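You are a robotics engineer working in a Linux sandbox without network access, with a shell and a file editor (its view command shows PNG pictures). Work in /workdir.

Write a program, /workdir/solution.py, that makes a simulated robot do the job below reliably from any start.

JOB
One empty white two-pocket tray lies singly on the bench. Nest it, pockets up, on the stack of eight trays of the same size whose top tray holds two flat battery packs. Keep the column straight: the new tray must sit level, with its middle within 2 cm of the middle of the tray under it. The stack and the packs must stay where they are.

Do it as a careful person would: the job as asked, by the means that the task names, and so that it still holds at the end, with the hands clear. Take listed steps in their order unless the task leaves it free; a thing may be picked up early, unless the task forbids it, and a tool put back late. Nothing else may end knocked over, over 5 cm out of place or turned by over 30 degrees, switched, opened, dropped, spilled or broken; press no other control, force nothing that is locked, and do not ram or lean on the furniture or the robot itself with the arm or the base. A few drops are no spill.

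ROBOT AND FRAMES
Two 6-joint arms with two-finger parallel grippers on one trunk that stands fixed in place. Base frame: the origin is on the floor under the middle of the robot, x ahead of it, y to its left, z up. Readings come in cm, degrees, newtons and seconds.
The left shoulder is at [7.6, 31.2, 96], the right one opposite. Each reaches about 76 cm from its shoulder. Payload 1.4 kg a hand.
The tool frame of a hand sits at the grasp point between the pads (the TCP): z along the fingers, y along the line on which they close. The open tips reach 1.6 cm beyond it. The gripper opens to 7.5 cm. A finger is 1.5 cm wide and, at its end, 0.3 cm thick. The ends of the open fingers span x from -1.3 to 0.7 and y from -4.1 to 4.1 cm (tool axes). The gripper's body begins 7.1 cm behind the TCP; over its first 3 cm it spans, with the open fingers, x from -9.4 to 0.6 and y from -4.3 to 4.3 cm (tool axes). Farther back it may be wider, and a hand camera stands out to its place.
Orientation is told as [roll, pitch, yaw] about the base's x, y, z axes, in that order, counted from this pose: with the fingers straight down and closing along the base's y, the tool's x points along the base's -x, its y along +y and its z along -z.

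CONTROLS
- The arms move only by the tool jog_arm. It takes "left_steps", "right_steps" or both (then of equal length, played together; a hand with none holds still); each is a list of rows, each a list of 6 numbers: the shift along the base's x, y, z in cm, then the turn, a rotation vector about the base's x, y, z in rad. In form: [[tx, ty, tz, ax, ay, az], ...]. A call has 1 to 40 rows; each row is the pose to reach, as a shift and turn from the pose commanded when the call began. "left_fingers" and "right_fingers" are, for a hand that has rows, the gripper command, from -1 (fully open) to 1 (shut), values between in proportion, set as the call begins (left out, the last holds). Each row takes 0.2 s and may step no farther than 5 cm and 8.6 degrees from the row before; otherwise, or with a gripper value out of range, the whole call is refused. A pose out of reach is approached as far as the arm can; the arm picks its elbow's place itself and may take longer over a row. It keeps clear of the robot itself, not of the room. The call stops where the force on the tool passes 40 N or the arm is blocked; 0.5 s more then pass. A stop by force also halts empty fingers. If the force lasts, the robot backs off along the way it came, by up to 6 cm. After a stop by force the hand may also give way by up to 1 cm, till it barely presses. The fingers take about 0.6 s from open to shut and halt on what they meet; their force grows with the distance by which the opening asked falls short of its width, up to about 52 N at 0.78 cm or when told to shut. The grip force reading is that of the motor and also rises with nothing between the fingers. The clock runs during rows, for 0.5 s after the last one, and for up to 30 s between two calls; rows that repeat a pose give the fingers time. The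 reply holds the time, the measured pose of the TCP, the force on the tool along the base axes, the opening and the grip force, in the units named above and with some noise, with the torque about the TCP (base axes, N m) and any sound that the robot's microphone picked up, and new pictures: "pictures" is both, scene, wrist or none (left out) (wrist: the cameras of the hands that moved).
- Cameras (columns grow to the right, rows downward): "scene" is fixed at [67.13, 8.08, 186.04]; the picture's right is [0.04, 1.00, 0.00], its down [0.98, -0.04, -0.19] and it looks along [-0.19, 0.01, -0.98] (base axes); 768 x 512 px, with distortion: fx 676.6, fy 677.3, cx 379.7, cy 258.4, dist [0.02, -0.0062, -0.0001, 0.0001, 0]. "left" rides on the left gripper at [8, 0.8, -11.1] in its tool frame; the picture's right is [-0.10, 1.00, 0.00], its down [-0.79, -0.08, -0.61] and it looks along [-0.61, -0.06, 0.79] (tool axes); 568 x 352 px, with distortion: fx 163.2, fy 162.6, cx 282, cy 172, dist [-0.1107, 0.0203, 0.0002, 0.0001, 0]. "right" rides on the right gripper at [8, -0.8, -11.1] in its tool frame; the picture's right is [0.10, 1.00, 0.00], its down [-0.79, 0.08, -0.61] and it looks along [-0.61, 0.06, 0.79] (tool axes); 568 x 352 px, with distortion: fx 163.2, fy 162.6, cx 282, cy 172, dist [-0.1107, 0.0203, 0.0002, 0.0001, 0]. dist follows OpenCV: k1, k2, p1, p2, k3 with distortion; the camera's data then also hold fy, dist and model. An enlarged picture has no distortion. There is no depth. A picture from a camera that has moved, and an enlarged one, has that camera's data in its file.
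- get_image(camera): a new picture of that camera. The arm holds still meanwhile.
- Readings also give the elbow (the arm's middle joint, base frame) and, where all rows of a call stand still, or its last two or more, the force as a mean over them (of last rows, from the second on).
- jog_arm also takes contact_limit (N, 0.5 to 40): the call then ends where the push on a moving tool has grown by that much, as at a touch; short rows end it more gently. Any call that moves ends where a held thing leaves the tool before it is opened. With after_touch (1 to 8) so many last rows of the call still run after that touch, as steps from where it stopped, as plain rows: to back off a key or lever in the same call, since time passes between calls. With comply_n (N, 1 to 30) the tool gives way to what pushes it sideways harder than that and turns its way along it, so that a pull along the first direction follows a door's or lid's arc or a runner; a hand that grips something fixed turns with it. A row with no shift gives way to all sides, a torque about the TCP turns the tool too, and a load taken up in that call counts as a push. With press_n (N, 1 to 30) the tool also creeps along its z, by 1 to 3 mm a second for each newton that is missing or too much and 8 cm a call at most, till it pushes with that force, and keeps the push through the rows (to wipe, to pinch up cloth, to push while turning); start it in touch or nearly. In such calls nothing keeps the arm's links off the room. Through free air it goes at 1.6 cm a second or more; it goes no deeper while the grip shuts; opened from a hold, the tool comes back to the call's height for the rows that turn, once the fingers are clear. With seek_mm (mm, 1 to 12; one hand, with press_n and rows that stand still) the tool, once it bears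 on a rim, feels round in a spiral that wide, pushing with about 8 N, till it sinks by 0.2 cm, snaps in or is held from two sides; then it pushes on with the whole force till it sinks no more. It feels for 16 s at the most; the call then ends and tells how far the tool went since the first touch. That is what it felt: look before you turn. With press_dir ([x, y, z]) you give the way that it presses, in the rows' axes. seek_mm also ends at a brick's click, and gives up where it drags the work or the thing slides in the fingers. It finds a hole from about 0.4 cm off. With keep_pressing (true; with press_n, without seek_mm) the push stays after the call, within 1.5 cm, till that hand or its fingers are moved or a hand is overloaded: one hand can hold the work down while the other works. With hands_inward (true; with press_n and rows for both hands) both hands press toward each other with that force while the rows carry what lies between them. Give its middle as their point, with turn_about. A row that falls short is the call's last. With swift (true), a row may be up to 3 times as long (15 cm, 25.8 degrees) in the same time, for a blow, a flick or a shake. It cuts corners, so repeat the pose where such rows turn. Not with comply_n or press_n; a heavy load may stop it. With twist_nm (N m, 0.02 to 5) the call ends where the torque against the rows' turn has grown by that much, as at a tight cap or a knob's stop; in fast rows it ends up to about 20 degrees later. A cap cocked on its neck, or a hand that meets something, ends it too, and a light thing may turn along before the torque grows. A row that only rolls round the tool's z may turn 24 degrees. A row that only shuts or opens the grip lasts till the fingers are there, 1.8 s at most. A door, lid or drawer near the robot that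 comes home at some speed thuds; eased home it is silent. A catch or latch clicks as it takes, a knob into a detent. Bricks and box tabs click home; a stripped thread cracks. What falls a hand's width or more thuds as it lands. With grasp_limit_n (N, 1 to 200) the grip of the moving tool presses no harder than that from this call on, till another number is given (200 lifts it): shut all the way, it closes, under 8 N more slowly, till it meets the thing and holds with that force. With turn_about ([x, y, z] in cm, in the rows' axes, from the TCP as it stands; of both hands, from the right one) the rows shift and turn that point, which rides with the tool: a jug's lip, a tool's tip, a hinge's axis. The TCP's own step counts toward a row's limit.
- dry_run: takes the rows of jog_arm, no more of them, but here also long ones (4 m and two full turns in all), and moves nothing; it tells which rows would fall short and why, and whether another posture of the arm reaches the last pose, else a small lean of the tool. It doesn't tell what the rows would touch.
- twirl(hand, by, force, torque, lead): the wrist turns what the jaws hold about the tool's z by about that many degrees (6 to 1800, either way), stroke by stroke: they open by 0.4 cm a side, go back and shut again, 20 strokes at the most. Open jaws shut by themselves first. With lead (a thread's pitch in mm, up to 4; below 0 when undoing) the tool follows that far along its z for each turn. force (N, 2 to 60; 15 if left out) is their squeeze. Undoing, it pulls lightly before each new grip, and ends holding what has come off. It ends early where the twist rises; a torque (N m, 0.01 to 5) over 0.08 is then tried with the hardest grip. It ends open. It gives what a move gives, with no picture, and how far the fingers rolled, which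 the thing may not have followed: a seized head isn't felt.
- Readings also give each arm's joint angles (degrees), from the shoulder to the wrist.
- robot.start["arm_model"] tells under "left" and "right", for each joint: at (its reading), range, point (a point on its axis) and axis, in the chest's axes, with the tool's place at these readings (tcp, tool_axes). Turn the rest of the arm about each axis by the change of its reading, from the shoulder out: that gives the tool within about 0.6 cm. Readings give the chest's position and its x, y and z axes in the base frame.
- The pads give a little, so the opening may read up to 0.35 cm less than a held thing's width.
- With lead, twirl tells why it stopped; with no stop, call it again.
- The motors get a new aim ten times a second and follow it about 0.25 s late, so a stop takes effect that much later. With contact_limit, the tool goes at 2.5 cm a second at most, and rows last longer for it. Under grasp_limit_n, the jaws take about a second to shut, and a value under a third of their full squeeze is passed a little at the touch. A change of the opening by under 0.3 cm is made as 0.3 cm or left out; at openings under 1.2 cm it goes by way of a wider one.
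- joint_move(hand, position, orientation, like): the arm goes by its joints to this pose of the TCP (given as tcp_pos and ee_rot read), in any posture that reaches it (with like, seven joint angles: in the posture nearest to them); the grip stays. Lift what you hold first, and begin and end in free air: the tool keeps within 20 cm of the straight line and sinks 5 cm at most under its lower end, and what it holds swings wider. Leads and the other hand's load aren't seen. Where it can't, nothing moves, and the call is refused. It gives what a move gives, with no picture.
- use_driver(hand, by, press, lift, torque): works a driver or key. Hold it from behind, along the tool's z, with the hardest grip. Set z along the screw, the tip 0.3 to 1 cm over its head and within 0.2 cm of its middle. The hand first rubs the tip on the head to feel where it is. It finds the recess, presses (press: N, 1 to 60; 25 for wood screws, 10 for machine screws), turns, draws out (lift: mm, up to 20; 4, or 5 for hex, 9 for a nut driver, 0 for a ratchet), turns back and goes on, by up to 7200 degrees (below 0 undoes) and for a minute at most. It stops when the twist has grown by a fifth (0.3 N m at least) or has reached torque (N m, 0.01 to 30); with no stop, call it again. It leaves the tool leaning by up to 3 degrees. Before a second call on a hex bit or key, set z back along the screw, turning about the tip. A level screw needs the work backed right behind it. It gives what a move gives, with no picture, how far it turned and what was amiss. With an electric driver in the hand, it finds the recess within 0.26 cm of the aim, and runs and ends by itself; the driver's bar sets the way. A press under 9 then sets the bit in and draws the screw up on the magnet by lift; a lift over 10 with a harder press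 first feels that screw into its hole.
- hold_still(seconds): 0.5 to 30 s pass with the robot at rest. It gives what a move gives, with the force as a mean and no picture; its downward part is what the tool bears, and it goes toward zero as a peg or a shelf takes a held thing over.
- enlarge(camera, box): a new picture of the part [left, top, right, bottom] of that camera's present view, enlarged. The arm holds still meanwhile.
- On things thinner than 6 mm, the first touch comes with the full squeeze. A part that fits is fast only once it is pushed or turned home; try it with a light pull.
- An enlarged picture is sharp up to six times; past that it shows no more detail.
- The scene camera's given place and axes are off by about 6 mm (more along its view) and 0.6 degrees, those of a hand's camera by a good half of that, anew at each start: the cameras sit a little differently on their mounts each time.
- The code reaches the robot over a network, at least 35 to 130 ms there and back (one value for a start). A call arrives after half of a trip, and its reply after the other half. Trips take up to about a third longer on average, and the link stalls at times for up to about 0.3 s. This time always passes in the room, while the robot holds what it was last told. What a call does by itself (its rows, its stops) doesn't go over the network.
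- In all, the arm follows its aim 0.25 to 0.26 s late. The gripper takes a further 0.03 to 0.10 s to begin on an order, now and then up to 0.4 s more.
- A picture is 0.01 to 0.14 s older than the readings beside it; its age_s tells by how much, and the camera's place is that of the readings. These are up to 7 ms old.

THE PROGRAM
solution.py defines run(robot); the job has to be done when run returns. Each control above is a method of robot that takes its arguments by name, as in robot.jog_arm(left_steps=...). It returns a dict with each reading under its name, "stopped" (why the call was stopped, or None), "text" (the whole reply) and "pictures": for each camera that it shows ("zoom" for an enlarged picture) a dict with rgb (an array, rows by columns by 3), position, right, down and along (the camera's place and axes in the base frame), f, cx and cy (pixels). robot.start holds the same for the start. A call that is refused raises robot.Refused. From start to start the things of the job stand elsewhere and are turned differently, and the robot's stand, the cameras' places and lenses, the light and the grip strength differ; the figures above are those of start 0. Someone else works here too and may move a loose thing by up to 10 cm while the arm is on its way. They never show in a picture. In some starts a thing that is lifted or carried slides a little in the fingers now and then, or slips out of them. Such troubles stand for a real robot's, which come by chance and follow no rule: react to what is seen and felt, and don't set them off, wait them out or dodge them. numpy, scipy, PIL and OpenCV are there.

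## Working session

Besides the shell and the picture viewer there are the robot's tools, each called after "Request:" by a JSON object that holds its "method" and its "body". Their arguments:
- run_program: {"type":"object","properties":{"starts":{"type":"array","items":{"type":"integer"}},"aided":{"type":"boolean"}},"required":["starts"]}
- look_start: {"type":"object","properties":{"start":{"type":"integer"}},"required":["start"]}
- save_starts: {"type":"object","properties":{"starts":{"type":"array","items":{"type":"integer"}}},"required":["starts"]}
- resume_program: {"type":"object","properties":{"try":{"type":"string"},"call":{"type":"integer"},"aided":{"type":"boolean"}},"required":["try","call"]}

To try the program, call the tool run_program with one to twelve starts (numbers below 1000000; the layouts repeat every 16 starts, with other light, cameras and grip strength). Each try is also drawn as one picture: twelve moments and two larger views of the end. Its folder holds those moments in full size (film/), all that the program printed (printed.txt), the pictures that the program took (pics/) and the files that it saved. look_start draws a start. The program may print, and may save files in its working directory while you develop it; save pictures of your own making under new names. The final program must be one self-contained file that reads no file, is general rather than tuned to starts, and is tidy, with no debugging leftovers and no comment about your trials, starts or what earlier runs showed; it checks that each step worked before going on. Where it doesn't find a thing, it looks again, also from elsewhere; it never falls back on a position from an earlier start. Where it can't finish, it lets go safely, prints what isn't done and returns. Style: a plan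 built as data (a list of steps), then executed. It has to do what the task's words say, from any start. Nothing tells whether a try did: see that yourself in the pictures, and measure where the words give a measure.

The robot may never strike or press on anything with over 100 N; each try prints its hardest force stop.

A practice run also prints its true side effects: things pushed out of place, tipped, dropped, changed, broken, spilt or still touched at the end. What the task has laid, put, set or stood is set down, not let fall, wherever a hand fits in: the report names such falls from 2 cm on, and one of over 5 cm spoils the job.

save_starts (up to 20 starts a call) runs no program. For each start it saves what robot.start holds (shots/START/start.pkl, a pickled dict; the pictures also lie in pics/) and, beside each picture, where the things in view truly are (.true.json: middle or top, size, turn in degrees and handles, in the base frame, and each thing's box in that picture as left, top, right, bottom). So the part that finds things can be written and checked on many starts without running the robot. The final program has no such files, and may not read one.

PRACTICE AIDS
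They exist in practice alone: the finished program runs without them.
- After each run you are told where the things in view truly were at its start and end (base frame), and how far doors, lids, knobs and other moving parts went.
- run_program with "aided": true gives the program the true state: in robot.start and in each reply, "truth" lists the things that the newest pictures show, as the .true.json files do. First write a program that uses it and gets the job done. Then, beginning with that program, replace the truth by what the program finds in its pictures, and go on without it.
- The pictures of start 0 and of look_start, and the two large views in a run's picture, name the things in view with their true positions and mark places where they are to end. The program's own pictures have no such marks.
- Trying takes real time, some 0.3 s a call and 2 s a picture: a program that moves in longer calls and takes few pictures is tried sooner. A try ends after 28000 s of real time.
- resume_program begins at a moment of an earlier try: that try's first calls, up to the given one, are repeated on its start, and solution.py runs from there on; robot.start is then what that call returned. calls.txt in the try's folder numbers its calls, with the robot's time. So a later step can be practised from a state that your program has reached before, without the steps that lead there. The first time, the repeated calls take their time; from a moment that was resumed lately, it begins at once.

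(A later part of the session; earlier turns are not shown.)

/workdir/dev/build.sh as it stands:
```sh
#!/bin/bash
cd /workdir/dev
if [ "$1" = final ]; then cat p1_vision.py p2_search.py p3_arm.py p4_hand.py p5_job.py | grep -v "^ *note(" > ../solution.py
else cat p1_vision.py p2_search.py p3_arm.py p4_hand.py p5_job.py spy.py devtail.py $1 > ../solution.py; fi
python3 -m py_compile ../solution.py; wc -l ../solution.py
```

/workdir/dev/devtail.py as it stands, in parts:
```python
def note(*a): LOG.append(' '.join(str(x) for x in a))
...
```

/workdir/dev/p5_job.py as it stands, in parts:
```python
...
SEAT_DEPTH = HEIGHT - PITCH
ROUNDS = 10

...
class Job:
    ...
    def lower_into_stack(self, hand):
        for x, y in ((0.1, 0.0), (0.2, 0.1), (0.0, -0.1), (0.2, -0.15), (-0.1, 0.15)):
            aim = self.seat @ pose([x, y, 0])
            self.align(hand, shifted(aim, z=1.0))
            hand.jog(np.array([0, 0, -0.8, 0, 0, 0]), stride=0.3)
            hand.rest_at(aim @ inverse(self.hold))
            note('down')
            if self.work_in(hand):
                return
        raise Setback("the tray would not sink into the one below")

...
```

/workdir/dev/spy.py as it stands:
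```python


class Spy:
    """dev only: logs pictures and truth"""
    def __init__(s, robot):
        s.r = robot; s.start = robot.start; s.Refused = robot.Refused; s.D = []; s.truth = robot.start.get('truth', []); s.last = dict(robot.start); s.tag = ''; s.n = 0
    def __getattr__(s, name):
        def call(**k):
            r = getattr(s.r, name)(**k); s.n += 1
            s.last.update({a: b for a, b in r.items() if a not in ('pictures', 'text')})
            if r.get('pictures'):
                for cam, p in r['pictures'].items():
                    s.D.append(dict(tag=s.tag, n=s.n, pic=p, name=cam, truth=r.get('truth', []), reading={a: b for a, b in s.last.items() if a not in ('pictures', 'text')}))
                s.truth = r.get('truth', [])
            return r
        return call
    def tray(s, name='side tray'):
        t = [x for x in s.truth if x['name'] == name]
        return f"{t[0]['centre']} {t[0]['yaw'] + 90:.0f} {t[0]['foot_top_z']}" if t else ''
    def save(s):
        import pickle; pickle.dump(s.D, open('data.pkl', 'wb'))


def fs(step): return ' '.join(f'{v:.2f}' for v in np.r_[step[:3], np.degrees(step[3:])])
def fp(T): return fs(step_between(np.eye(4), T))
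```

```bash
cd /workdir && ls runs | tail; cat runs/013_start11/notes.txt | cut -c1-220 | head -150
```

```text
010_start0
010_start11
010_start26
011_start0
011_start11
012_start0
012_start5
013_start0
013_start11
013_start5
stack 46 5 64.43 -18.90 84.25 0.46 0.10 -2.30 [0.11 0.16]
bench 1.0 5 57.26 20.37 75.01 0.16 0.13 -0.54 [0. 0.]
truth [57.9, 20.5, 76.8] 0 [76.0, 77.7]
sight 1.0 4 0.61 -1.47 1.22 -2.44 -2.26 -0.08
sight 1.0 3 -0.19 0.18 0.02 0.03 0.03 0.09
pinch 0.9 0.0 -0.16 0.16 -0.42 0.38 0.46 -0.22
pinch 0.1 0.84 -0.23 0.18 -0.35 0.29 0.60 0.00
pinch -0.2 0.84 -0.06 0.01 -0.04 0.11 0.18 0.01
pinch -0.5 0.84 -0.12 0.10 -0.27 0.23 0.47 -0.15
pinch -0.8 1.12 -0.42 0.14 -0.85 0.27 1.14 -0.09
pinch -0.95 0.84 1.08 -0.55 -0.90 -1.71 -1.57 -0.60
pinch -1.25 1.12 -4.33 0.81 -2.48 0.30 9.87 0.51
>> Could not pinch its rim: the fingers did not get hold of the rim.
stack 46 5 64.43 -18.90 84.25 0.45 0.10 -2.30 [0.11 0.16]
bench 1.0 5 54.82 20.33 75.00 0.13 0.04 -2.91 [0. 0.]
truth [55.5, 20.4, 76.8] -2 [76.0, 77.7]
sight 1.0 4 0.59 -1.52 1.23 -2.84 -2.08 -0.07
sight 1.0 3 -0.21 0.22 -0.00 0.10 0.06 0.10
pinch 0.9 0.8 -0.04 -0.00 0.34 -0.04 -0.15 0.23
pinch 0.6 0.8 -0.03 -0.04 0.35 0.01 -0.21 0.10
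pinch 0.3 0.84 0.11 -0.08 -0.14 0.19 0.24 0.06
pinch 0.0 0.84 0.24 -0.15 0.02 -0.15 -0.12 -0.01
pinch -0.3 0.84 -0.17 0.06 -0.16 0.55 0.71 -0.16
pinch -0.6 1.12 0.14 0.02 -0.09 0.39 -0.05 0.09
pinch -0.75 1.12 -0.09 0.01 -0.29 0.35 0.53 0.00
sight 1.0 2 0.01 -0.08 0.10 -0.01 -0.43 -0.69
stack 46 5 64.43 -18.90 84.25 0.45 0.11 -2.30 [0.11 0.16]
bench 1.0 5 59.31 10.86 75.02 0.24 0.08 -2.89 [0. 0.]
truth [60.0, 11.0, 76.8] -2 [76.0, 77.7]
sight 1.0 3 0.02 0.48 -1.28 1.78 4.06 3.19
sight 0.92 3 0.67 -0.13 0.12 0.47 0.05 -0.72
pinch 0.9 0.82 0.06 -0.08 0.08 -0.10 0.11 -0.07
pinch 0.6 0.82 0.20 0.09 0.14 0.46 -0.26 -0.08
pinch 0.3 1.1 -0.06 -0.31 -0.89 -0.80 0.32 0.17
pinch 0.15 1.12 -0.35 -0.76 -1.49 -1.71 0.70 0.06
sight 1.0 2 0.47 -0.24 0.56 -0.05 -2.17 -0.14
  m 40 0.11 chg 1.00 -0.81 0.09 -0.23 -1.77 -0.93 | rel -5.06 28.92 2.56 0.51 -2.57 -1.42 | [61.2, 10.3, 90.2] -3 [88.4, 92.0] 1.12
  m 38 0.11 chg -1.10 0.30 -0.13 -2.14 1.07 2.52 | rel -1.24 0.45 2.81 -2.21 1.21 2.76 | [64.2, -18.1, 90.2] 1 [88.5, 91.9] 1.12
  m 38 0.11 chg 0.03 -0.18 0.11 0.14 -0.21 -0.05 | rel -0.06 -0.24 0.52 0.36 0.37 -0.55 | [65.3, -18.9, 87.9] -2 [86.8, 89.0] 1.12
  m 38 0.11 chg 0.03 -0.22 0.05 0.06 -0.06 -0.30 | rel 0.34 -0.18 1.29 0.20 -0.41 -0.26 | [65.7, -18.9, 88.7] -2 [87.7, 89.7] 1.12
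  m 38 0.11 chg -0.03 0.14 -0.04 -0.09 0.11 0.12 | rel -0.13 0.13 0.49 -0.48 0.45 0.16 | [65.3, -18.5, 87.9] -2 [86.8, 88.9] 1.12
  m 38 0.11 chg -0.07 0.18 -0.03 -0.04 -0.05 0.25 | rel -0.13 0.13 0.94 -0.12 0.47 0.27 | [65.3, -18.5, 88.3] -2 [87.3, 89.3] 1.12
down
  m 38 0.1 chg 0.03 0.11 0.42 -2.10 -0.31 0.42 | rel 0.27 -0.27 1.36 -0.13 -5.58 -0.90 | [65.5, -18.9, 88.8] -3 [86.3, 91.3] 1.12
  m 38 0.1 chg 0.01 -0.07 0.03 -0.21 0.05 -0.18 | rel 0.28 -0.25 1.45 -0.14 -5.77 -0.96 | [65.6, -18.9, 88.9] -3 [86.3, 91.4] 1.12
  m 38 0.1 chg 0.06 -0.20 0.09 -0.15 0.07 -0.12 | rel 0.30 0.03 1.89 -0.10 -7.13 -0.15 | [65.6, -18.6, 89.3] -2 [86.3, 92.2] 1.12
  m 38 0.1 chg 0.00 0.09 -0.01 -0.22 0.13 -0.00 | rel 0.27 0.04 2.02 -0.09 -7.55 -0.17 | [65.5, -18.6, 89.4] -2 [86.3, 92.5] 1.12
  m 38 0.1 chg 0.01 0.01 0.01 -0.18 0.09 -0.01 | rel 0.24 0.04 2.22 -0.13 -8.26 -0.18 | [65.5, -18.6, 89.6] -2 [86.3, 92.9] 1.12
  m 39 0.1 chg -0.01 0.02 0.03 -0.05 0.01 -0.11 | rel 0.11 0.16 2.48 -0.08 -9.12 0.25 | [65.3, -18.5, 89.9] -2 [86.3, 93.4] 1.12
  m 39 0.1 chg -0.03 0.08 0.04 -0.18 0.01 0.02 | rel 0.04 0.19 2.71 -0.08 -9.89 0.37 | [65.3, -18.5, 90.1] -1 [86.3, 93.9] 1.12
  m 37 0.11 chg 0.09 0.04 -0.16 0.05 -1.15 -0.05 | rel -0.02 0.05 0.02 0.04 -0.12 0.10 | [65.4, -18.6, 87.3] -2 [86.4, 88.2] 1.1
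  m 38 0.11 chg -0.17 -0.31 -0.14 0.31 0.10 -0.14 | rel -0.10 -0.18 0.70 0.07 0.48 -0.38 | [65.3, -18.9, 88.0] -2 [87.0, 89.1] 1.1
  m 38 0.11 chg 0.01 0.07 0.01 0.01 0.12 0.06 | rel 0.39 0.23 1.30 -0.17 -0.33 0.06 | [65.8, -18.5, 88.6] -2 [87.7, 89.6] 1.1
  m 38 0.11 chg -0.05 0.19 -0.11 0.00 0.11 0.25 | rel 0.07 0.35 0.44 0.15 0.24 0.27 | [65.5, -18.3, 87.8] -2 [86.8, 88.8] 1.1
down
  m 39 0.1 chg -0.00 0.03 0.27 -2.14 0.29 0.10 | rel 0.81 -0.13 1.46 0.54 -5.44 -1.73 | [66.1, -18.8, 88.9] -4 [86.3, 91.5] 1.1
  m 40 0.1 chg 0.01 -0.03 0.03 -0.25 0.13 -0.18 | rel 0.82 -0.10 1.66 0.48 -6.01 -1.78 | [66.1, -18.8, 89.1] -4 [86.3, 91.8] 1.1
  m 41 0.1 chg -0.00 -0.11 -0.00 -0.13 0.12 -0.18 | rel 0.81 -0.07 1.88 0.47 -6.73 -1.77 | [66.1, -18.8, 89.3] -4 [86.3, 92.2] 1.1
  m 41 0.09 chg 0.02 -0.07 0.03 -0.19 0.13 -0.38 | rel 0.73 0.03 2.06 0.42 -7.36 -1.38 | [66.0, -18.6, 89.5] -3 [86.3, 92.6] 1.1
  m 41 0.09 chg -0.02 0.14 -0.04 -0.29 0.19 0.15 | rel 0.42 0.45 2.19 0.46 -7.75 0.05 | [65.7, -18.2, 89.6] -2 [86.3, 92.9] 1.1
  m 41 0.09 chg 0.01 0.13 -0.00 -0.31 0.11 0.14 | rel 0.13 0.75 2.40 0.51 -8.44 1.28 | [65.4, -17.9, 89.8] -1 [86.3, 93.3] 1.1
  m 41 0.09 chg -0.01 0.05 0.10 -0.35 -0.07 -0.02 | rel 0.07 0.75 2.71 0.46 -9.48 1.33 | [65.3, -17.9, 90.1] 0 [86.3, 93.9] 1.1
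  m 40 0.1 chg 0.09 0.13 -0.08 0.05 -1.56 0.72 | rel -0.37 -0.23 -0.04 -0.34 -0.05 0.61 | [65.0, -18.9, 87.3] -1 [86.4, 88.2] 1.1
  m 40 0.11 chg -0.16 -0.25 -0.22 -0.21 0.36 -0.08 | rel -0.47 -0.61 0.59 -0.76 1.38 -0.47 | [64.9, -19.2, 88.0] -2 [86.5, 89.4] 1.1
  m 40 0.1 chg -0.03 -0.20 -0.03 -0.04 0.19 -0.13 | rel 0.16 -0.05 1.00 0.35 -0.19 0.07 | [65.5, -18.7, 88.4] -2 [87.4, 89.3] 1.1
down
  m 40 0.1 chg 0.05 0.08 0.20 -2.39 0.57 0.13 | rel 0.32 -0.83 0.94 -0.01 -3.90 -2.76 | [65.6, -19.5, 88.3] -5 [86.3, 90.3] 1.1
  m 40 0.1 chg 0.02 -0.17 -0.01 -0.19 0.12 -0.31 | rel 0.33 -0.83 1.04 -0.02 -4.23 -2.88 | [65.6, -19.5, 88.4] -5 [86.3, 90.5] 1.1
  m 40 0.1 chg 0.02 -0.07 0.02 -0.20 0.06 -0.12 | rel 0.34 -0.73 1.32 -0.02 -5.18 -2.57 | [65.6, -19.4, 88.7] -4 [86.3, 91.1] 1.1
  m 41 0.1 chg -0.01 0.01 0.03 -0.17 0.16 -0.05 | rel 0.33 -0.44 1.70 0.07 -6.38 -1.74 | [65.6, -19.1, 89.1] -4 [86.3, 91.8] 1.1
  m 41 0.09 chg 0.03 0.03 -0.00 -0.09 0.08 0.05 | rel 0.32 -0.12 1.97 0.08 -7.28 -0.76 | [65.6, -18.8, 89.4] -3 [86.3, 92.4] 1.1
  m 41 0.09 chg 0.04 0.02 0.03 -0.05 0.09 -0.03 | rel 0.29 0.17 2.23 -0.16 -8.07 0.10 | [65.5, -18.5, 89.6] -2 [86.4, 92.9] 1.1
  m 41 0.09 chg 0.06 -0.01 0.09 -0.10 -0.13 -0.09 | rel 0.24 0.18 2.50 -0.07 -9.05 0.17 | [65.5, -18.5, 89.9] -2 [86.4, 93.4] 1.1
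  m 41 0.1 chg -0.08 0.14 -0.05 0.35 -1.55 -0.18 | rel -0.52 0.01 -0.03 0.07 0.13 0.06 | [64.9, -18.6, 87.3] -2 [86.4, 88.2] 1.1
  m 40 0.11 chg -0.22 0.01 -0.20 -0.02 0.35 0.13 | rel -0.40 -0.39 0.71 -0.47 1.46 -0.32 | [65.0, -19.0, 88.1] -2 [86.7, 89.4] 1.1
  m 40 0.1 chg -0.00 -0.20 -0.03 -0.09 0.15 -0.21 | rel 0.03 -0.51 0.67 0.04 0.61 -0.42 | [65.4, -19.2, 88.1] -2 [87.0, 89.1] 1.1
  m 41 0.1 chg 0.02 -0.11 -0.02 0.13 0.13 -0.16 | rel 0.07 -0.18 0.77 0.14 0.46 0.05 | [65.5, -18.8, 88.1] -2 [87.1, 89.2] 1.1
down
  m 41 0.1 chg 0.04 0.29 0.09 -2.67 0.91 0.86 | rel 0.50 -0.51 0.80 -0.02 -3.43 -1.94 | [65.8, -19.2, 88.2] -4 [86.4, 90.0] 1.1
  m 41 0.1 chg 0.04 -0.13 0.01 -0.11 0.13 -0.20 | rel 0.51 -0.53 0.95 -0.06 -3.92 -2.10 | [65.8, -19.2, 88.3] -4 [86.4, 90.3] 1.1
  m 40 0.1 chg -0.01 -0.03 0.01 -0.26 0.11 -0.07 | rel 0.52 -0.25 1.30 0.01 -5.10 -1.26 | [65.8, -18.9, 88.7] -3 [86.4, 91.1] 1.1
  m 41 0.09 chg -0.01 -0.03 0.01 -0.12 0.07 -0.09 | rel 0.52 -0.14 1.42 0.02 -5.58 -0.94 | [65.8, -18.8, 88.9] -3 [86.3, 91.4] 1.1
  m 41 0.09 chg 0.02 0.03 0.01 -0.12 0.12 -0.02 | rel 0.49 0.18 1.84 0.11 -6.86 -0.00 | [65.8, -18.5, 89.2] -2 [86.3, 92.2] 1.1
  m 42 0.09 chg 0.00 0.03 0.08 -0.11 0.03 0.03 | rel 0.44 0.40 2.21 0.14 -8.04 0.70 | [65.7, -18.3, 89.6] -1 [86.3, 92.9] 1.1
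  m 41 0.09 chg 0.05 0.08 0.12 -0.08 -0.15 0.06 | rel 0.36 0.42 2.61 0.19 -9.32 0.71 | [65.6, -18.3, 90.0] -1 [86.4, 93.7] 1.1
  m 41 0.1 chg -0.06 -0.08 0.01 0.01 -1.86 -0.27 | rel -0.91 -0.03 0.00 -0.31 0.14 -0.29 | [64.5, -18.7, 87.3] -2 [86.4, 88.3] 1.1
  m 41 0.1 chg -0.17 -0.04 -0.21 0.06 0.31 -0.10 | rel -0.54 -0.05 0.38 -0.49 1.17 -0.26 | [64.9, -18.7, 87.8] -2 [86.4, 89.1] 1.1
  m 41 0.1 chg -0.09 0.03 -0.07 0.02 0.57 -0.03 | rel 0.34 0.28 1.22 0.20 -0.56 0.09 | [65.9, -18.4, 88.7] -2 [87.5, 89.8] 1.1
  m 41 0.1 chg 0.06 0.01 -0.10 0.00 0.12 0.04 | rel -0.31 0.17 0.75 0.08 0.58 0.03 | [65.1, -18.5, 88.1] -2 [87.0, 89.2] 1.1
down
  m 41 0.1 chg 0.06 0.06 0.18 -3.09 0.82 0.54 | rel 0.11 -0.39 0.57 -0.01 -2.53 -2.54 | [65.4, -19.1, 87.9] -4 [86.4, 89.5] 1.1
  m 41 0.1 chg 0.00 -0.14 -0.03 -0.22 0.15 -0.15 | rel 0.13 -0.41 0.69 -0.07 -2.97 -2.69 | [65.4, -19.1, 88.1] -5 [86.4, 89.8] 1.1
  m 41 0.1 chg 0.00 -0.00 -0.03 -0.19 0.08 0.05 | rel 0.15 -0.18 0.83 -0.06 -3.53 -1.91 | [65.5, -18.8, 88.2] -4 [86.4, 90.1] 1.1
  m 41 0.1 chg -0.00 -0.03 -0.01 -0.00 0.04 -0.12 | rel 0.16 -0.10 0.89 -0.05 -3.74 -1.64 | [65.5, -18.7, 88.3] -3 [86.3, 90.2] 1.1
  m 41 0.09 chg -0.01 0.03 -0.00 -0.04 0.08 0.04 | rel 0.18 0.16 1.10 -0.06 -4.40 -0.73 | [65.5, -18.5, 88.5] -3 [86.4, 90.6] 1.1
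  m 42 0.09 chg 0.02 0.06 0.04 -0.07 0.20 -0.13 | rel 0.16 0.56 1.48 0.08 -5.56 0.82 | [65.5, -18.1, 88.9] -1 [86.4, 91.4] 1.1
  m 42 0.09 chg -0.08 0.12 -0.03 -0.08 0.19 0.12 | rel 0.12 0.58 1.72 0.16 -6.37 0.90 | [65.4, -18.1, 89.1] -1 [86.3, 91.9] 1.1
>> Could not lower it into the stack: the tray would not sink into the one below.
stack 24 4 65.66 -41.41 87.96 -0.14 0.14 1.96 [0. 0.]
at stack 1.0 5 0.08 -0.57 0.33 -0.89 -0.80 -3.68 [0. 0.]
truth [65.4, -19.2, 87.6] -6 [86.4, 88.9]
sight 1.0 3 -0.16 0.17 -0.26 4.74 4.10 4.63
sight 1.0 2 0.70 -0.68 0.09 -0.51 -0.90 -0.95
pinch 0.9 0.0 -0.03 0.46 2.79 -0.82 4.16 2.51
pinch 0.1 0.82 0.02 0.51 2.66 -0.51 3.87 2.45
pinch -0.2 0.82 -0.02 0.47 2.63 -0.59 3.92 2.32
pinch -0.5 1.12 -0.03 0.39 2.76 -0.75 3.98 2.48
pinch -0.65 1.12 0.58 0.28 2.64 -1.47 2.57 2.66
sight 1.0 3 0.52 0.96 0.19 0.52 -0.93 0.39
  m 42 0.1 chg -0.21 0.82 -0.05 0.34 -0.85 2.69 | rel -0.15 0.30 3.27 0.60 -1.24 2.83 | [65.2, -18.4, 90.5] 1 [89.2, 91.9] 1.12
  m 41 0.1 chg 0.07 -0.40 0.06 0.17 -0.44 -0.49 | rel 0.15 -0.27 3.05 0.38 -0.38 -0.66 | [65.5, -19.0, 90.4] -3 [89.3, 91.4] 1.12
  m 41 0.1 chg 0.03 0.18 -0.11 -0.04 0.09 0.20 | rel 0.06 0.14 0.45 -0.05 0.31 0.12 | [65.5, -18.5, 87.8] -2 [86.9, 88.8] 1.12
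  m 41 0.1 chg -0.04 0.06 0.12 0.04 -0.10 0.06 | rel 0.14 0.17 1.34 0.08 -0.38 0.10 | [65.5, -18.5, 88.7] -2 [87.7, 89.7] 1.12
  m 41 0.1 chg -0.02 0.08 0.03 -0.06 -0.17 0.02 | rel 0.08 0.03 1.24 0.03 -0.30 -0.02 | [65.5, -18.6, 88.6] -2 [87.7, 89.6] 1.12
down
  m 41 0.09 chg 0.01 -0.04 0.42 -2.54 -0.45 -0.26 | rel 0.69 -0.57 1.76 -0.84 -6.29 -2.29 | [66.0, -19.2, 89.2] -4 [86.3, 92.0] 1.12
  m 42 0.09 chg 0.01 -0.01 0.05 -0.30 0.06 -0.08 | rel 0.71 -0.55 1.98 -0.82 -6.98 -2.29 | [66.0, -19.2, 89.4] -4 [86.3, 92.4] 1.12
  m 41 0.09 chg 0.06 -0.26 0.01 -0.10 0.02 -0.35 | rel 0.70 -0.50 2.13 -0.80 -7.44 -2.19 | [65.9, -19.2, 89.5] -4 [86.3, 92.7] 1.12
  m 42 0.09 chg 0.02 -0.12 0.02 -0.12 0.05 -0.18 | rel 0.68 -0.46 2.31 -0.77 -8.12 -2.09 | [65.9, -19.1, 89.7] -4 [86.3, 93.0] 1.12
  m 42 0.09 chg 0.02 0.00 -0.01 -0.15 0.07 -0.04 | rel 0.62 -0.10 2.60 -0.66 -9.18 -0.95 | [65.8, -18.8, 90.0] -3 [86.3, 93.6] 1.12
  m 42 0.09 chg 0.01 0.05 0.03 -0.03 0.08 0.08 | rel 0.55 0.21 2.84 -0.53 -9.99 -0.03 | [65.8, -18.5, 90.2] -2 [86.3, 94.1] 1.12
  m 42 0.09 chg 0.00 0.13 0.05 -0.12 0.03 0.15 | rel 0.40 0.72 3.30 -0.40 -11.57 1.65 | [65.6, -17.9, 90.7] 0 [86.3, 95.1] 1.12
  m 41 0.1 chg 0.08 0.33 -0.22 -0.41 -0.88 0.49 | rel 0.10 0.52 0.40 -0.19 -0.39 0.81 | [65.5, -18.2, 87.7] -1 [86.7, 88.7] 1.12
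  m 41 0.1 chg -0.29 -0.10 0.46 -0.08 -2.61 0.02 | rel -0.84 -0.22 0.39 -0.09 -0.45 -0.53 | [64.5, -18.9, 87.7] -2 [86.8, 88.7] 1.1
  m 41 0.1 chg 0.06 -0.21 -0.09 -0.10 0.08 -0.19 | rel 0.28 -0.16 0.45 -0.33 0.28 -0.15 | [65.7, -18.8, 87.8] -2 [86.8, 88.8] 1.1
  m 41 0.1 chg -0.01 -0.13 -0.04 -0.01 0.17 -0.11 | rel 0.14 0.13 1.08 0.11 -0.15 -0.08 | [65.5, -18.5, 88.4] -2 [87.5, 89.3] 1.1
down
  m 41 0.1 chg 0.04 0.24 -0.11 -3.13 1.43 0.62 | rel 0.55 -0.17 1.11 -0.86 -3.89 -1.58 | [65.9, -18.8, 88.5] -3 [86.3, 90.6] 1.1
  m 41 0.1 chg 0.00 0.00 -0.07 -0.25 0.15 -0.07 | rel 0.57 -0.18 1.11 -0.93 -3.99 -1.64 | [65.9, -18.8, 88.5] -4 [86.3, 90.7] 1.1
  m 41 0.1 chg 0.04 -0.10 -0.02 -0.07 0.07 -0.20 | rel 0.58 -0.16 1.20 -0.91 -4.31 -1.66 | [65.9, -18.8, 88.6] -4 [86.3, 90.9] 1.1
  m 41 0.09 chg 0.00 -0.10 -0.05 -0.14 0.31 -0.25 | rel 0.47 -0.01 1.42 -0.86 -5.15 -1.19 | [65.8, -18.6, 88.8] -3 [86.3, 91.3] 1.1
  m 41 0.09 chg 0.00 -0.04 -0.08 -0.07 0.47 -0.46 | rel 0.34 0.20 1.56 -0.81 -5.60 -0.53 | [65.6, -18.4, 89.0] -2 [86.3, 91.6] 1.1
  m 42 0.09 chg -0.05 0.21 -0.04 -0.25 0.34 -0.21 | rel 0.09 0.52 1.70 -0.78 -6.02 0.62 | [65.4, -18.1, 89.1] -1 [86.3, 91.9] 1.1
  m 42 0.09 chg -0.00 0.06 0.05 -0.34 -0.10 0.14 | rel 0.06 0.51 1.99 -0.75 -7.09 0.61 | [65.3, -18.1, 89.4] -1 [86.3, 92.5] 1.1
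  m 41 0.1 chg 0.12 -0.28 -0.09 -0.65 -1.11 -0.20 | rel -0.21 -0.65 0.17 -1.22 -0.02 -0.23 | [65.2, -19.3, 87.5] -2 [86.4, 88.6] 1.1
  m 41 0.1 chg -0.20 -0.25 -0.19 -0.31 0.08 -0.08 | rel -0.54 -0.29 0.44 -0.27 1.01 0.02 | [64.9, -18.9, 87.8] -2 [86.6, 89.0] 1.1
  m 41 0.1 chg -0.02 -0.02 -0.07 -0.01 0.26 -0.06 | rel 0.01 -0.22 0.87 0.04 0.29 -0.31 | [65.4, -18.9, 88.2] -2 [87.2, 89.2] 1.1
  m 41 0.1 chg -0.03 0.14 -0.03 0.10 0.12 0.16 | rel -0.05 0.23 0.82 0.12 0.20 0.35 | [65.3, -18.4, 88.2] -1 [87.2, 89.2] 1.1
down
  m 41 0.1 chg -0.03 0.48 0.01 -3.70 1.02 1.24 | rel 0.41 -0.12 1.11 -0.86 -3.84 -1.45 | [65.7, -18.8, 88.5] -3 [86.3, 90.6] 1.1
  m 41 0.1 chg 0.01 -0.14 -0.01 -0.32 0.13 -0.18 | rel 0.42 -0.12 1.21 -0.89 -4.36 -1.48 | [65.7, -18.8, 88.6] -3 [86.3, 90.9] 1.1
  m 41 0.09 chg 0.03 -0.09 -0.09 -0.17 0.15 -0.10 | rel 0.38 -0.03 1.28 -0.86 -4.63 -1.21 | [65.7, -18.7, 88.7] -3 [86.3, 91.1] 1.1
  m 41 0.09 chg -0.05 0.21 -0.02 -0.28 0.18 0.19 | rel 0.14 0.31 1.50 -0.77 -5.35 -0.06 | [65.5, -18.3, 88.9] -2 [86.3, 91.5] 1.1
  m 41 0.09 chg -0.04 0.19 -0.05 -0.27 0.20 0.17 | rel -0.02 0.53 1.59 -0.78 -5.70 0.83 | [65.3, -18.1, 89.0] -1 [86.3, 91.7] 1.1
  m 41 0.09 chg -0.02 0.03 0.04 -0.48 0.01 -0.01 | rel -0.04 0.54 1.79 -0.72 -6.29 0.87 | [65.3, -18.1, 89.2] -1 [86.3, 92.0] 1.1
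  m 42 0.09 chg -0.01 0.05 0.03 -0.13 0.00 0.06 | rel -0.05 0.54 1.89 -0.73 -6.63 0.86 | [65.2, -18.1, 89.3] -1 [86.3, 92.3] 1.1
  m 41 0.1 chg -0.01 -0.37 -0.02 -0.67 -1.37 -0.03 | rel -0.11 -0.69 0.23 -1.01 -0.32 -0.18 | [65.3, -19.4, 87.5] -2 [86.4, 88.7] 1.1
  m 41 0.1 chg 0.00 -0.13 -0.18 -0.23 -0.07 0.04 | rel 0.15 -0.40 0.63 -0.45 0.47 -0.30 | [65.5, -19.1, 88.0] -2 [86.9, 89.1] 1.1
  m 41 0.1 chg -0.02 0.04 -0.08 0.00 0.22 -0.00 | rel 0.19 0.00 0.81 0.01 0.38 -0.00 | [65.6, -18.7, 88.2] -2 [87.2, 89.2] 1.1
  m 41 0.1 chg -0.07 0.30 0.02 -0.07 0.06 0.36 | rel 0.18 0.11 1.31 -0.01 -0.10 0.36 | [65.6, -18.6, 88.7] -1 [87.8, 89.6] 1.1
```

```bash
cd /workdir && cat runs/013_start5/notes.txt | cut -c1-220; echo ------; cat runs/013_start0/notes.txt | cut -c1-220; cat dev/p2_search.py
```

```text
stack 46 5 49.32 -18.22 84.87 0.78 1.14 -2.35 [0.14 0.14]
bench 1.0 5 43.88 20.30 75.99 -0.35 0.71 -0.51 [0. 0.]
truth [44.7, 19.7, 76.8] 0 [76.0, 77.7]
sight 1.0 3 0.77 -0.71 -0.75 -0.59 2.62 3.71
sight 0.92 3 0.29 -0.02 0.01 0.15 0.16 -0.33
pinch 0.9 0.83 0.02 -0.20 -0.25 -0.49 0.10 -0.12
pinch 0.6 0.83 0.06 -0.07 -0.59 -0.45 0.11 -0.01
pinch 0.3 1.12 -0.04 -0.13 -0.59 -0.46 0.11 0.16
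pinch 0.15 1.12 -0.34 -0.78 -1.09 -1.84 0.77 0.07
sight 1.0 2 0.39 0.38 0.55 0.40 -1.68 0.41
  m 41 0.1 chg 0.04 0.33 0.41 -0.18 -1.37 0.31 | rel -6.89 38.56 2.69 -0.12 -1.48 0.07 | [44.7, 19.9, 90.4] -2 [89.1, 91.7] 1.12
  m 40 0.14 chg 0.09 -0.85 -0.01 -1.17 0.68 1.26 | rel 0.17 -0.53 3.53 -0.55 0.39 1.52 | [50.6, -19.3, 90.8] 0 [89.6, 92.0] 1.12
  m 40 0.13 chg 0.04 -0.13 0.03 -0.04 -0.09 -0.24 | rel 0.02 -0.20 0.77 -0.14 0.18 -0.46 | [50.4, -18.9, 88.1] -2 [87.0, 89.1] 1.12
  m 40 0.13 chg -0.00 0.01 0.01 -0.05 0.01 -0.02 | rel 0.22 0.01 1.16 0.10 -0.07 -0.24 | [50.6, -18.7, 88.5] -2 [87.5, 89.4] 1.12
down
  m 40 0.13 chg -0.01 0.08 0.05 0.07 -0.16 0.05 | rel -0.15 -0.05 0.11 -0.01 0.20 -0.22 | [50.3, -18.8, 87.4] -2 [86.4, 88.4] 1.12
stack 46 5 49.21 -18.26 86.19 0.58 0.76 -2.52 [0. 0.]
at stack 1.0 5 -0.14 -0.03 0.02 -0.14 -0.37 -0.17 [0. 0.]
truth [50.3, -18.7, 87.3] -2 [86.4, 88.2]
>> The tray is nested on the stack.
------
stack 46 5 56.91 -19.08 85.71 0.08 -0.72 -1.64 [0.13 0.15]
bench 1.0 5 62.21 26.91 76.71 -0.46 -0.61 0.20 [0. 0.]
truth [60.7, 27.2, 76.8] 0 [76.0, 77.7]
sight 1.0 3 -1.21 0.33 0.69 1.86 -1.35 -0.39
sight 1.0 3 -0.18 -0.17 0.07 -0.25 0.01 -0.00
pinch 0.9 0.83 -0.04 -0.17 -0.24 0.17 0.33 0.19
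pinch 0.6 0.83 -0.06 -0.03 -0.06 0.04 0.07 -0.02
pinch 0.3 0.86 -0.05 -0.04 -0.19 0.01 0.21 0.08
pinch 0.0 1.12 -0.28 0.08 -0.36 0.16 0.70 -0.03
pinch -0.15 1.12 -0.27 0.02 -0.41 0.08 0.76 -0.21
sight 1.0 2 0.03 -0.05 0.08 -0.02 -0.24 -0.21
stack 46 5 56.91 -19.08 85.71 0.05 -0.73 -1.63 [0.13 0.15]
bench 1.0 5 51.93 10.97 76.50 -0.07 -0.86 -1.84 [0. 0.]
truth [50.4, 11.3, 76.8] -2 [76.0, 77.7]
sight 1.0 3 -1.38 1.96 0.96 2.14 -0.47 1.65
sight 0.5 1 -0.02 -0.20 -0.27 -0.66 0.16 -0.04
>> Could not reach for the tray: the tray is no longer where it was seen.
stack 46 5 56.91 -19.08 85.71 0.03 -0.73 -1.63 [0.13 0.15]
bench 1.0 5 57.28 9.60 76.58 0.20 -0.60 -2.10 [0. 0.]
truth [55.7, 9.9, 76.8] -2 [76.0, 77.7]
sight 1.0 3 -1.13 -0.08 0.99 0.76 -1.96 -0.40
sight 1.0 3 -0.32 -0.13 0.08 -0.29 0.04 0.03
pinch 0.9 0.83 -0.28 0.06 -0.38 0.44 0.62 0.05
pinch 0.6 0.83 -0.03 -0.04 -0.03 -0.03 -0.06 -0.10
pinch 0.3 0.83 -0.24 0.04 -0.23 0.15 0.34 -0.24
pinch 0.0 1.12 -0.20 0.05 -0.27 0.14 0.35 0.14
pinch -0.15 1.12 -0.17 0.04 -0.27 0.17 0.15 0.18
sight 1.0 2 0.05 0.04 0.05 0.10 -0.41 -0.37
stack 46 5 56.91 -19.08 85.71 0.04 -0.73 -1.64 [0.14 0.15]
bench 1.0 5 51.63 10.54 76.49 -0.02 -0.84 -2.14 [0. 0.]
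truth [50.1, 10.9, 76.8] -2 [76.0, 77.7]
sight 1.0 3 -1.38 1.95 0.93 2.11 -0.46 1.64
sight 0.83 3 -0.14 -0.08 0.04 -0.07 -0.14 -0.16
pinch 0.9 0.83 0.06 0.08 0.02 0.16 -0.19 0.11
pinch 0.6 0.83 0.04 0.14 -0.23 0.26 0.17 -0.16
pinch 0.3 1.12 0.11 0.09 -0.18 -0.05 -0.06 -0.01
pinch 0.15 0.83 0.14 0.12 -0.23 0.00 -0.10 -0.06
pinch -0.15 1.12 -0.13 -0.39 -0.66 -0.91 0.43 -0.22
pinch -0.3 1.12 -0.27 -0.73 -1.50 -1.61 0.46 0.07
sight 1.0 2 0.82 0.13 0.55 0.13 -1.93 0.05
>> Could not lift the tray: stopped in row 2 (right hand): the held thing left the tool; the commanded pose is now the measured one.
stack 46 5 56.91 -19.08 85.71 0.04 -0.73 -1.64 [0.14 0.15]
bench 1.0 5 52.12 10.71 76.48 -0.03 -0.84 -2.18 [0. 0.]
truth [50.6, 11.1, 76.8] -2 [76.0, 77.7]
sight 1.0 3 -1.42 1.98 0.93 2.12 -0.62 1.63
sight 0.92 3 -0.12 -0.06 0.01 -0.05 0.02 -0.25
pinch 0.9 0.79 -0.15 -0.12 -0.51 -0.63 0.39 -0.14
pinch 0.6 0.83 -0.17 -0.14 -0.55 -0.54 0.43 -0.07
pinch 0.3 0.83 -0.19 -0.18 -0.83 -0.67 0.52 0.06
pinch 0.0 1.12 -0.12 -0.21 -0.78 -0.68 0.48 0.08
pinch -0.15 1.12 -0.07 -0.30 -1.02 -0.80 0.48 0.25
sight 1.0 2 0.55 0.49 0.35 0.03 -1.36 -1.67
  m 44 0.11 chg -0.19 0.18 0.10 -0.01 -2.35 0.27 | rel -5.68 29.96 3.45 0.03 -2.54 0.44 | [50.6, 11.4, 90.7] -1 [89.2, 92.3] 1.12
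  m 39 0.11 chg -0.10 0.48 0.48 0.94 0.97 0.23 | rel -0.08 0.50 3.00 0.78 1.50 0.27 | [55.4, -18.2, 90.3] -2 [88.8, 91.7] 1.12
  m 39 0.1 chg 0.08 -0.02 -0.04 0.05 -0.13 0.02 | rel 0.32 -0.11 1.02 -0.05 -0.26 0.01 | [55.7, -18.8, 88.3] -2 [87.4, 89.2] 1.12
  m 39 0.1 chg 0.05 -0.21 0.02 -0.02 -0.00 -0.26 | rel 0.16 -0.21 0.88 -0.18 0.17 -0.19 | [55.6, -18.9, 88.2] -2 [87.2, 89.1] 1.12
  m 39 0.1 chg 0.00 -0.04 0.02 -0.00 -0.02 0.01 | rel 0.12 -0.03 1.18 0.12 -0.19 -0.09 | [55.5, -18.7, 88.4] -2 [87.5, 89.4] 1.12
down
  m 39 0.1 chg 0.02 0.08 0.06 0.01 -0.09 0.07 | rel -0.16 -0.08 0.22 -0.07 0.32 -0.05 | [55.3, -18.8, 87.5] -2 [86.5, 88.5] 1.12
  m 39 0.11 chg 0.01 -0.06 0.10 -0.04 -0.26 -0.11 | rel -0.04 -0.05 0.06 -0.11 0.23 -0.06 | [55.4, -18.8, 87.3] -2 [86.4, 88.3] 1.12
stack 46 5 56.85 -19.12 87.06 -0.11 -0.77 -1.70 [0. 0.]
at stack 1.0 5 -0.04 -0.05 0.04 -0.20 -0.09 -0.06 [0. 0.]
truth [55.4, -18.8, 87.3] -2 [86.4, 88.2]
>> The tray is nested on the stack.


CELL = 0.5                          # of the maps on which whole pictures are searched
MAP_X, MAP_Y = np.meshgrid(np.arange(5, 115, CELL), np.arange(-80, 85, CELL), indexing="ij")


def whiteness(view, height):
    """The picture laid onto a level plane: 1 where white, 0 where dark, NaN where unseen."""
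    values = view.sample(view.blue, np.stack([MAP_X, MAP_Y, np.full_like(MAP_X, height)], axis=-1))
    return np.clip((values / np.nanpercentile(values, 95) - 0.5) / 0.2, 0, 1)


def mean_under(image, mask):
    return cv2.filter2D(image.astype(np.float32), -1, (mask / mask.sum()).astype(np.float32))


def sweep(rate, foot, count):
    """The best places of a level tray, as rate(along, inset) scores a stencil of it on the map."""
    x, y = np.mgrid[-50:51, -50:51] * CELL
    yaws = np.radians(np.arange(-90, 90, 3))
    scores = []
    for yaw in yaws:
        along, across = x * np.cos(yaw) + y * np.sin(yaw), y * np.cos(yaw) - x * np.sin(yaw)
        scores.append(rate(along, np.minimum(HALF[0] - np.abs(along), HALF[1] - np.abs(across))))
    best, which = np.max(scores, axis=0), np.argmax(scores, axis=0)
    places = []
    for _ in range(count):
        cell = np.unravel_index(np.argmax(best), best.shape)
        places.append(pose([MAP_X[cell], MAP_Y[cell], foot], yaw=yaws[which[cell]]))
        best[np.hypot(MAP_X - MAP_X[cell], MAP_Y - MAP_Y[cell]) < 4] = -np.inf
    return places


def empty_tray_places(view, foot, count=6):
    """Where an all-white patch of the tray's size has darker surroundings."""
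    white = np.nan_to_num(whiteness(view, foot + 1.0) - 0.5)

    def rate(_, inset):
        return (mean_under(white, inset > 0.5) + mean_under(white, np.abs(inset - 1.5) < 1)
                - 2 * mean_under(white, np.abs(inset + 1.5) < 1))
    return sweep(rate, foot, count)


def packed_tray_places(view, foot, count=4):
    """Where a white rim and divider enclose a dark-framed pack in each pocket."""
    white = np.nan_to_num(whiteness(view, foot + 1.0))
    frames = cv2.morphologyEx(white, cv2.MORPH_BLACKHAT, np.ones((9, 9), np.uint8))

    def rate(along, inset):
        near, far = (mean_under(frames, (sign * along > 0.7) & (inset > 1.3)) for sign in (-1, 1))
        walls = mean_under(white, (inset > 0) & ((inset < 1.3) | (np.abs(along) < 0.6)))
        beside = mean_under(white, np.abs(inset + 1.0) < 0.7)
        return 4 * np.minimum(near, far).clip(0, 0.2) + 2 * walls - 0.5 * beside
    return sweep(rate, foot, count)


def darkness(view, T):
    """The share of each pocket that is dark, as the packs' frames are."""
    floor = view.sample(view.grey, apply(T, POCKETS))
    return (floor < 0.55 * np.median(np.nan_to_num(floor))).mean(axis=(1, 2))
```

```bash
cd /workdir && ls runs/013_start11 | head; wc runs/013_start11/calls.txt; sed -n 1,12p runs/013_start11/calls.txt | cut -c1-300; grep -n -i -E "short|reach|limit|stopped" runs/013_start11/calls.txt | cut -c1-300 | head -20
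```

```text
calls.txt
data.pkl
film
film.png
notes.txt
pics
printed.txt
solution.py
 1954  7816 40857 runs/013_start11/calls.txt
1 2.8 s jog_arm
2 3.8 s jog_arm
3 3.9 s get_image
4 4.9 s enlarge
5 6.2 s enlarge
6 7.4 s enlarge
7 12.1 s jog_arm
8 13.0 s jog_arm
9 13.1 s get_image
10 14.7 s jog_arm
11 15.5 s jog_arm
12 16.4 s jog_arm
```

```bash
cd /workdir/dev && python3 - <<'E'
s=open('spy.py').read()
s=s.replace("""            r = getattr(s.r, name)(**k); s.n += 1
""","""            r = getattr(s.r, name)(**k); s.n += 1
            if name == 'jog_arm':
                head = r['text'].split('time:')[0].strip()
                rows = k.get('left_steps') or k.get('right_steps')
                s.T.append(f"{s.n} {'L' if 'left_steps' in k else 'R'} n={len(rows)} {fs(np.array(rows[-1]))} | {head} | {r['stopped']} | " + ' '.join(str(r.get(('left' if 'left_steps' in k else 'right') + q)) for q in ('_tcp_pos', '_ee_rot', '_ft_force', '_gripper_width')))
                if s.n < 3: s.T.append(r['text'])
                if r['stopped'] or 'short' in r['text'] or 'reach' in r['text']: note('TEXT', s.n, r['text'][:400].replace('\\n', ' / '))
""").replace("s.tag = ''; s.n = 0","s.tag = ''; s.n = 0; s.T = []").replace("import pickle; pickle","open('texts.txt', 'w').write('\\n'.join(s.T)); import pickle; pickle")
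open('spy.py','w').write(s)
E
sed -i 's/^ROUNDS = 10/ROUNDS = 3/' p5_job.py && sed -i 's/for x, y in ((0.1, 0.0), (0.2, 0.1), (0.0, -0.1), (0.2, -0.15), (-0.1, 0.15)):/for x, y in ((0.1, 0.0),):/' p5_job.py && ./build.sh
```

```text
929 ../solution.py
```

Request:
{"method": "run_program", "body": {"starts": [11], "aided": true}}

```text
start 11: the program ran to its end; ended at 245 s after 229 calls; force stops 0; side effects: none; picture: runs/014_start11/film.png
truly, at the start (base frame, cm): side tray middle [57.9, 20.5, 76.8], turned -90.0 degrees; left tray middle [65.4, -18.7, 85.9], turned -92.0 degrees; plain battery pack middle [54.6, -17.1, 85.7], turned -92.0 degrees; laid tape strip middle [58.4, -22.5, 86.0], turned -92.0 degrees; lead of pack b one zero two middle [60.7, -24.8, 85.6], turned to -0.8 degrees (shut 0.0, open 90.0); battery tray middle [65.4, -18.7, 84.6], turned -92.0 degrees; battery tray middle [65.3, -18.7, 83.3], turned -92.0 degrees; battery tray middle [65.4, -18.7, 82.0], turned -92.0 degrees; battery tray middle [65.3, -18.7, 80.7], turned -92.0 degrees
truly, at the end (base frame, cm): side tray middle [65.4, -18.8, 87.4], turned -92.0 degrees; left tray middle [64.8, -18.7, 85.9], turned -92.0 degrees
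truly, parts that move: lead of pack b one zero two turns from 0 (shut) to 90 (open) degrees: -0.8 at the start, -1.1 to -0.8 on the way, -1.1 at the end; lead of pack b one zero one turns from 0 (shut) to 90 (open) degrees: -0.8 at the start, -1.1 to -0.8 on the way, -1.1 at the end
Could not lower it into the stack: the tray would not sink into the one below.
Could not lower it into the stack: the tray would not sink into the one below.
Not done: the tray is not nested on the stack.
```

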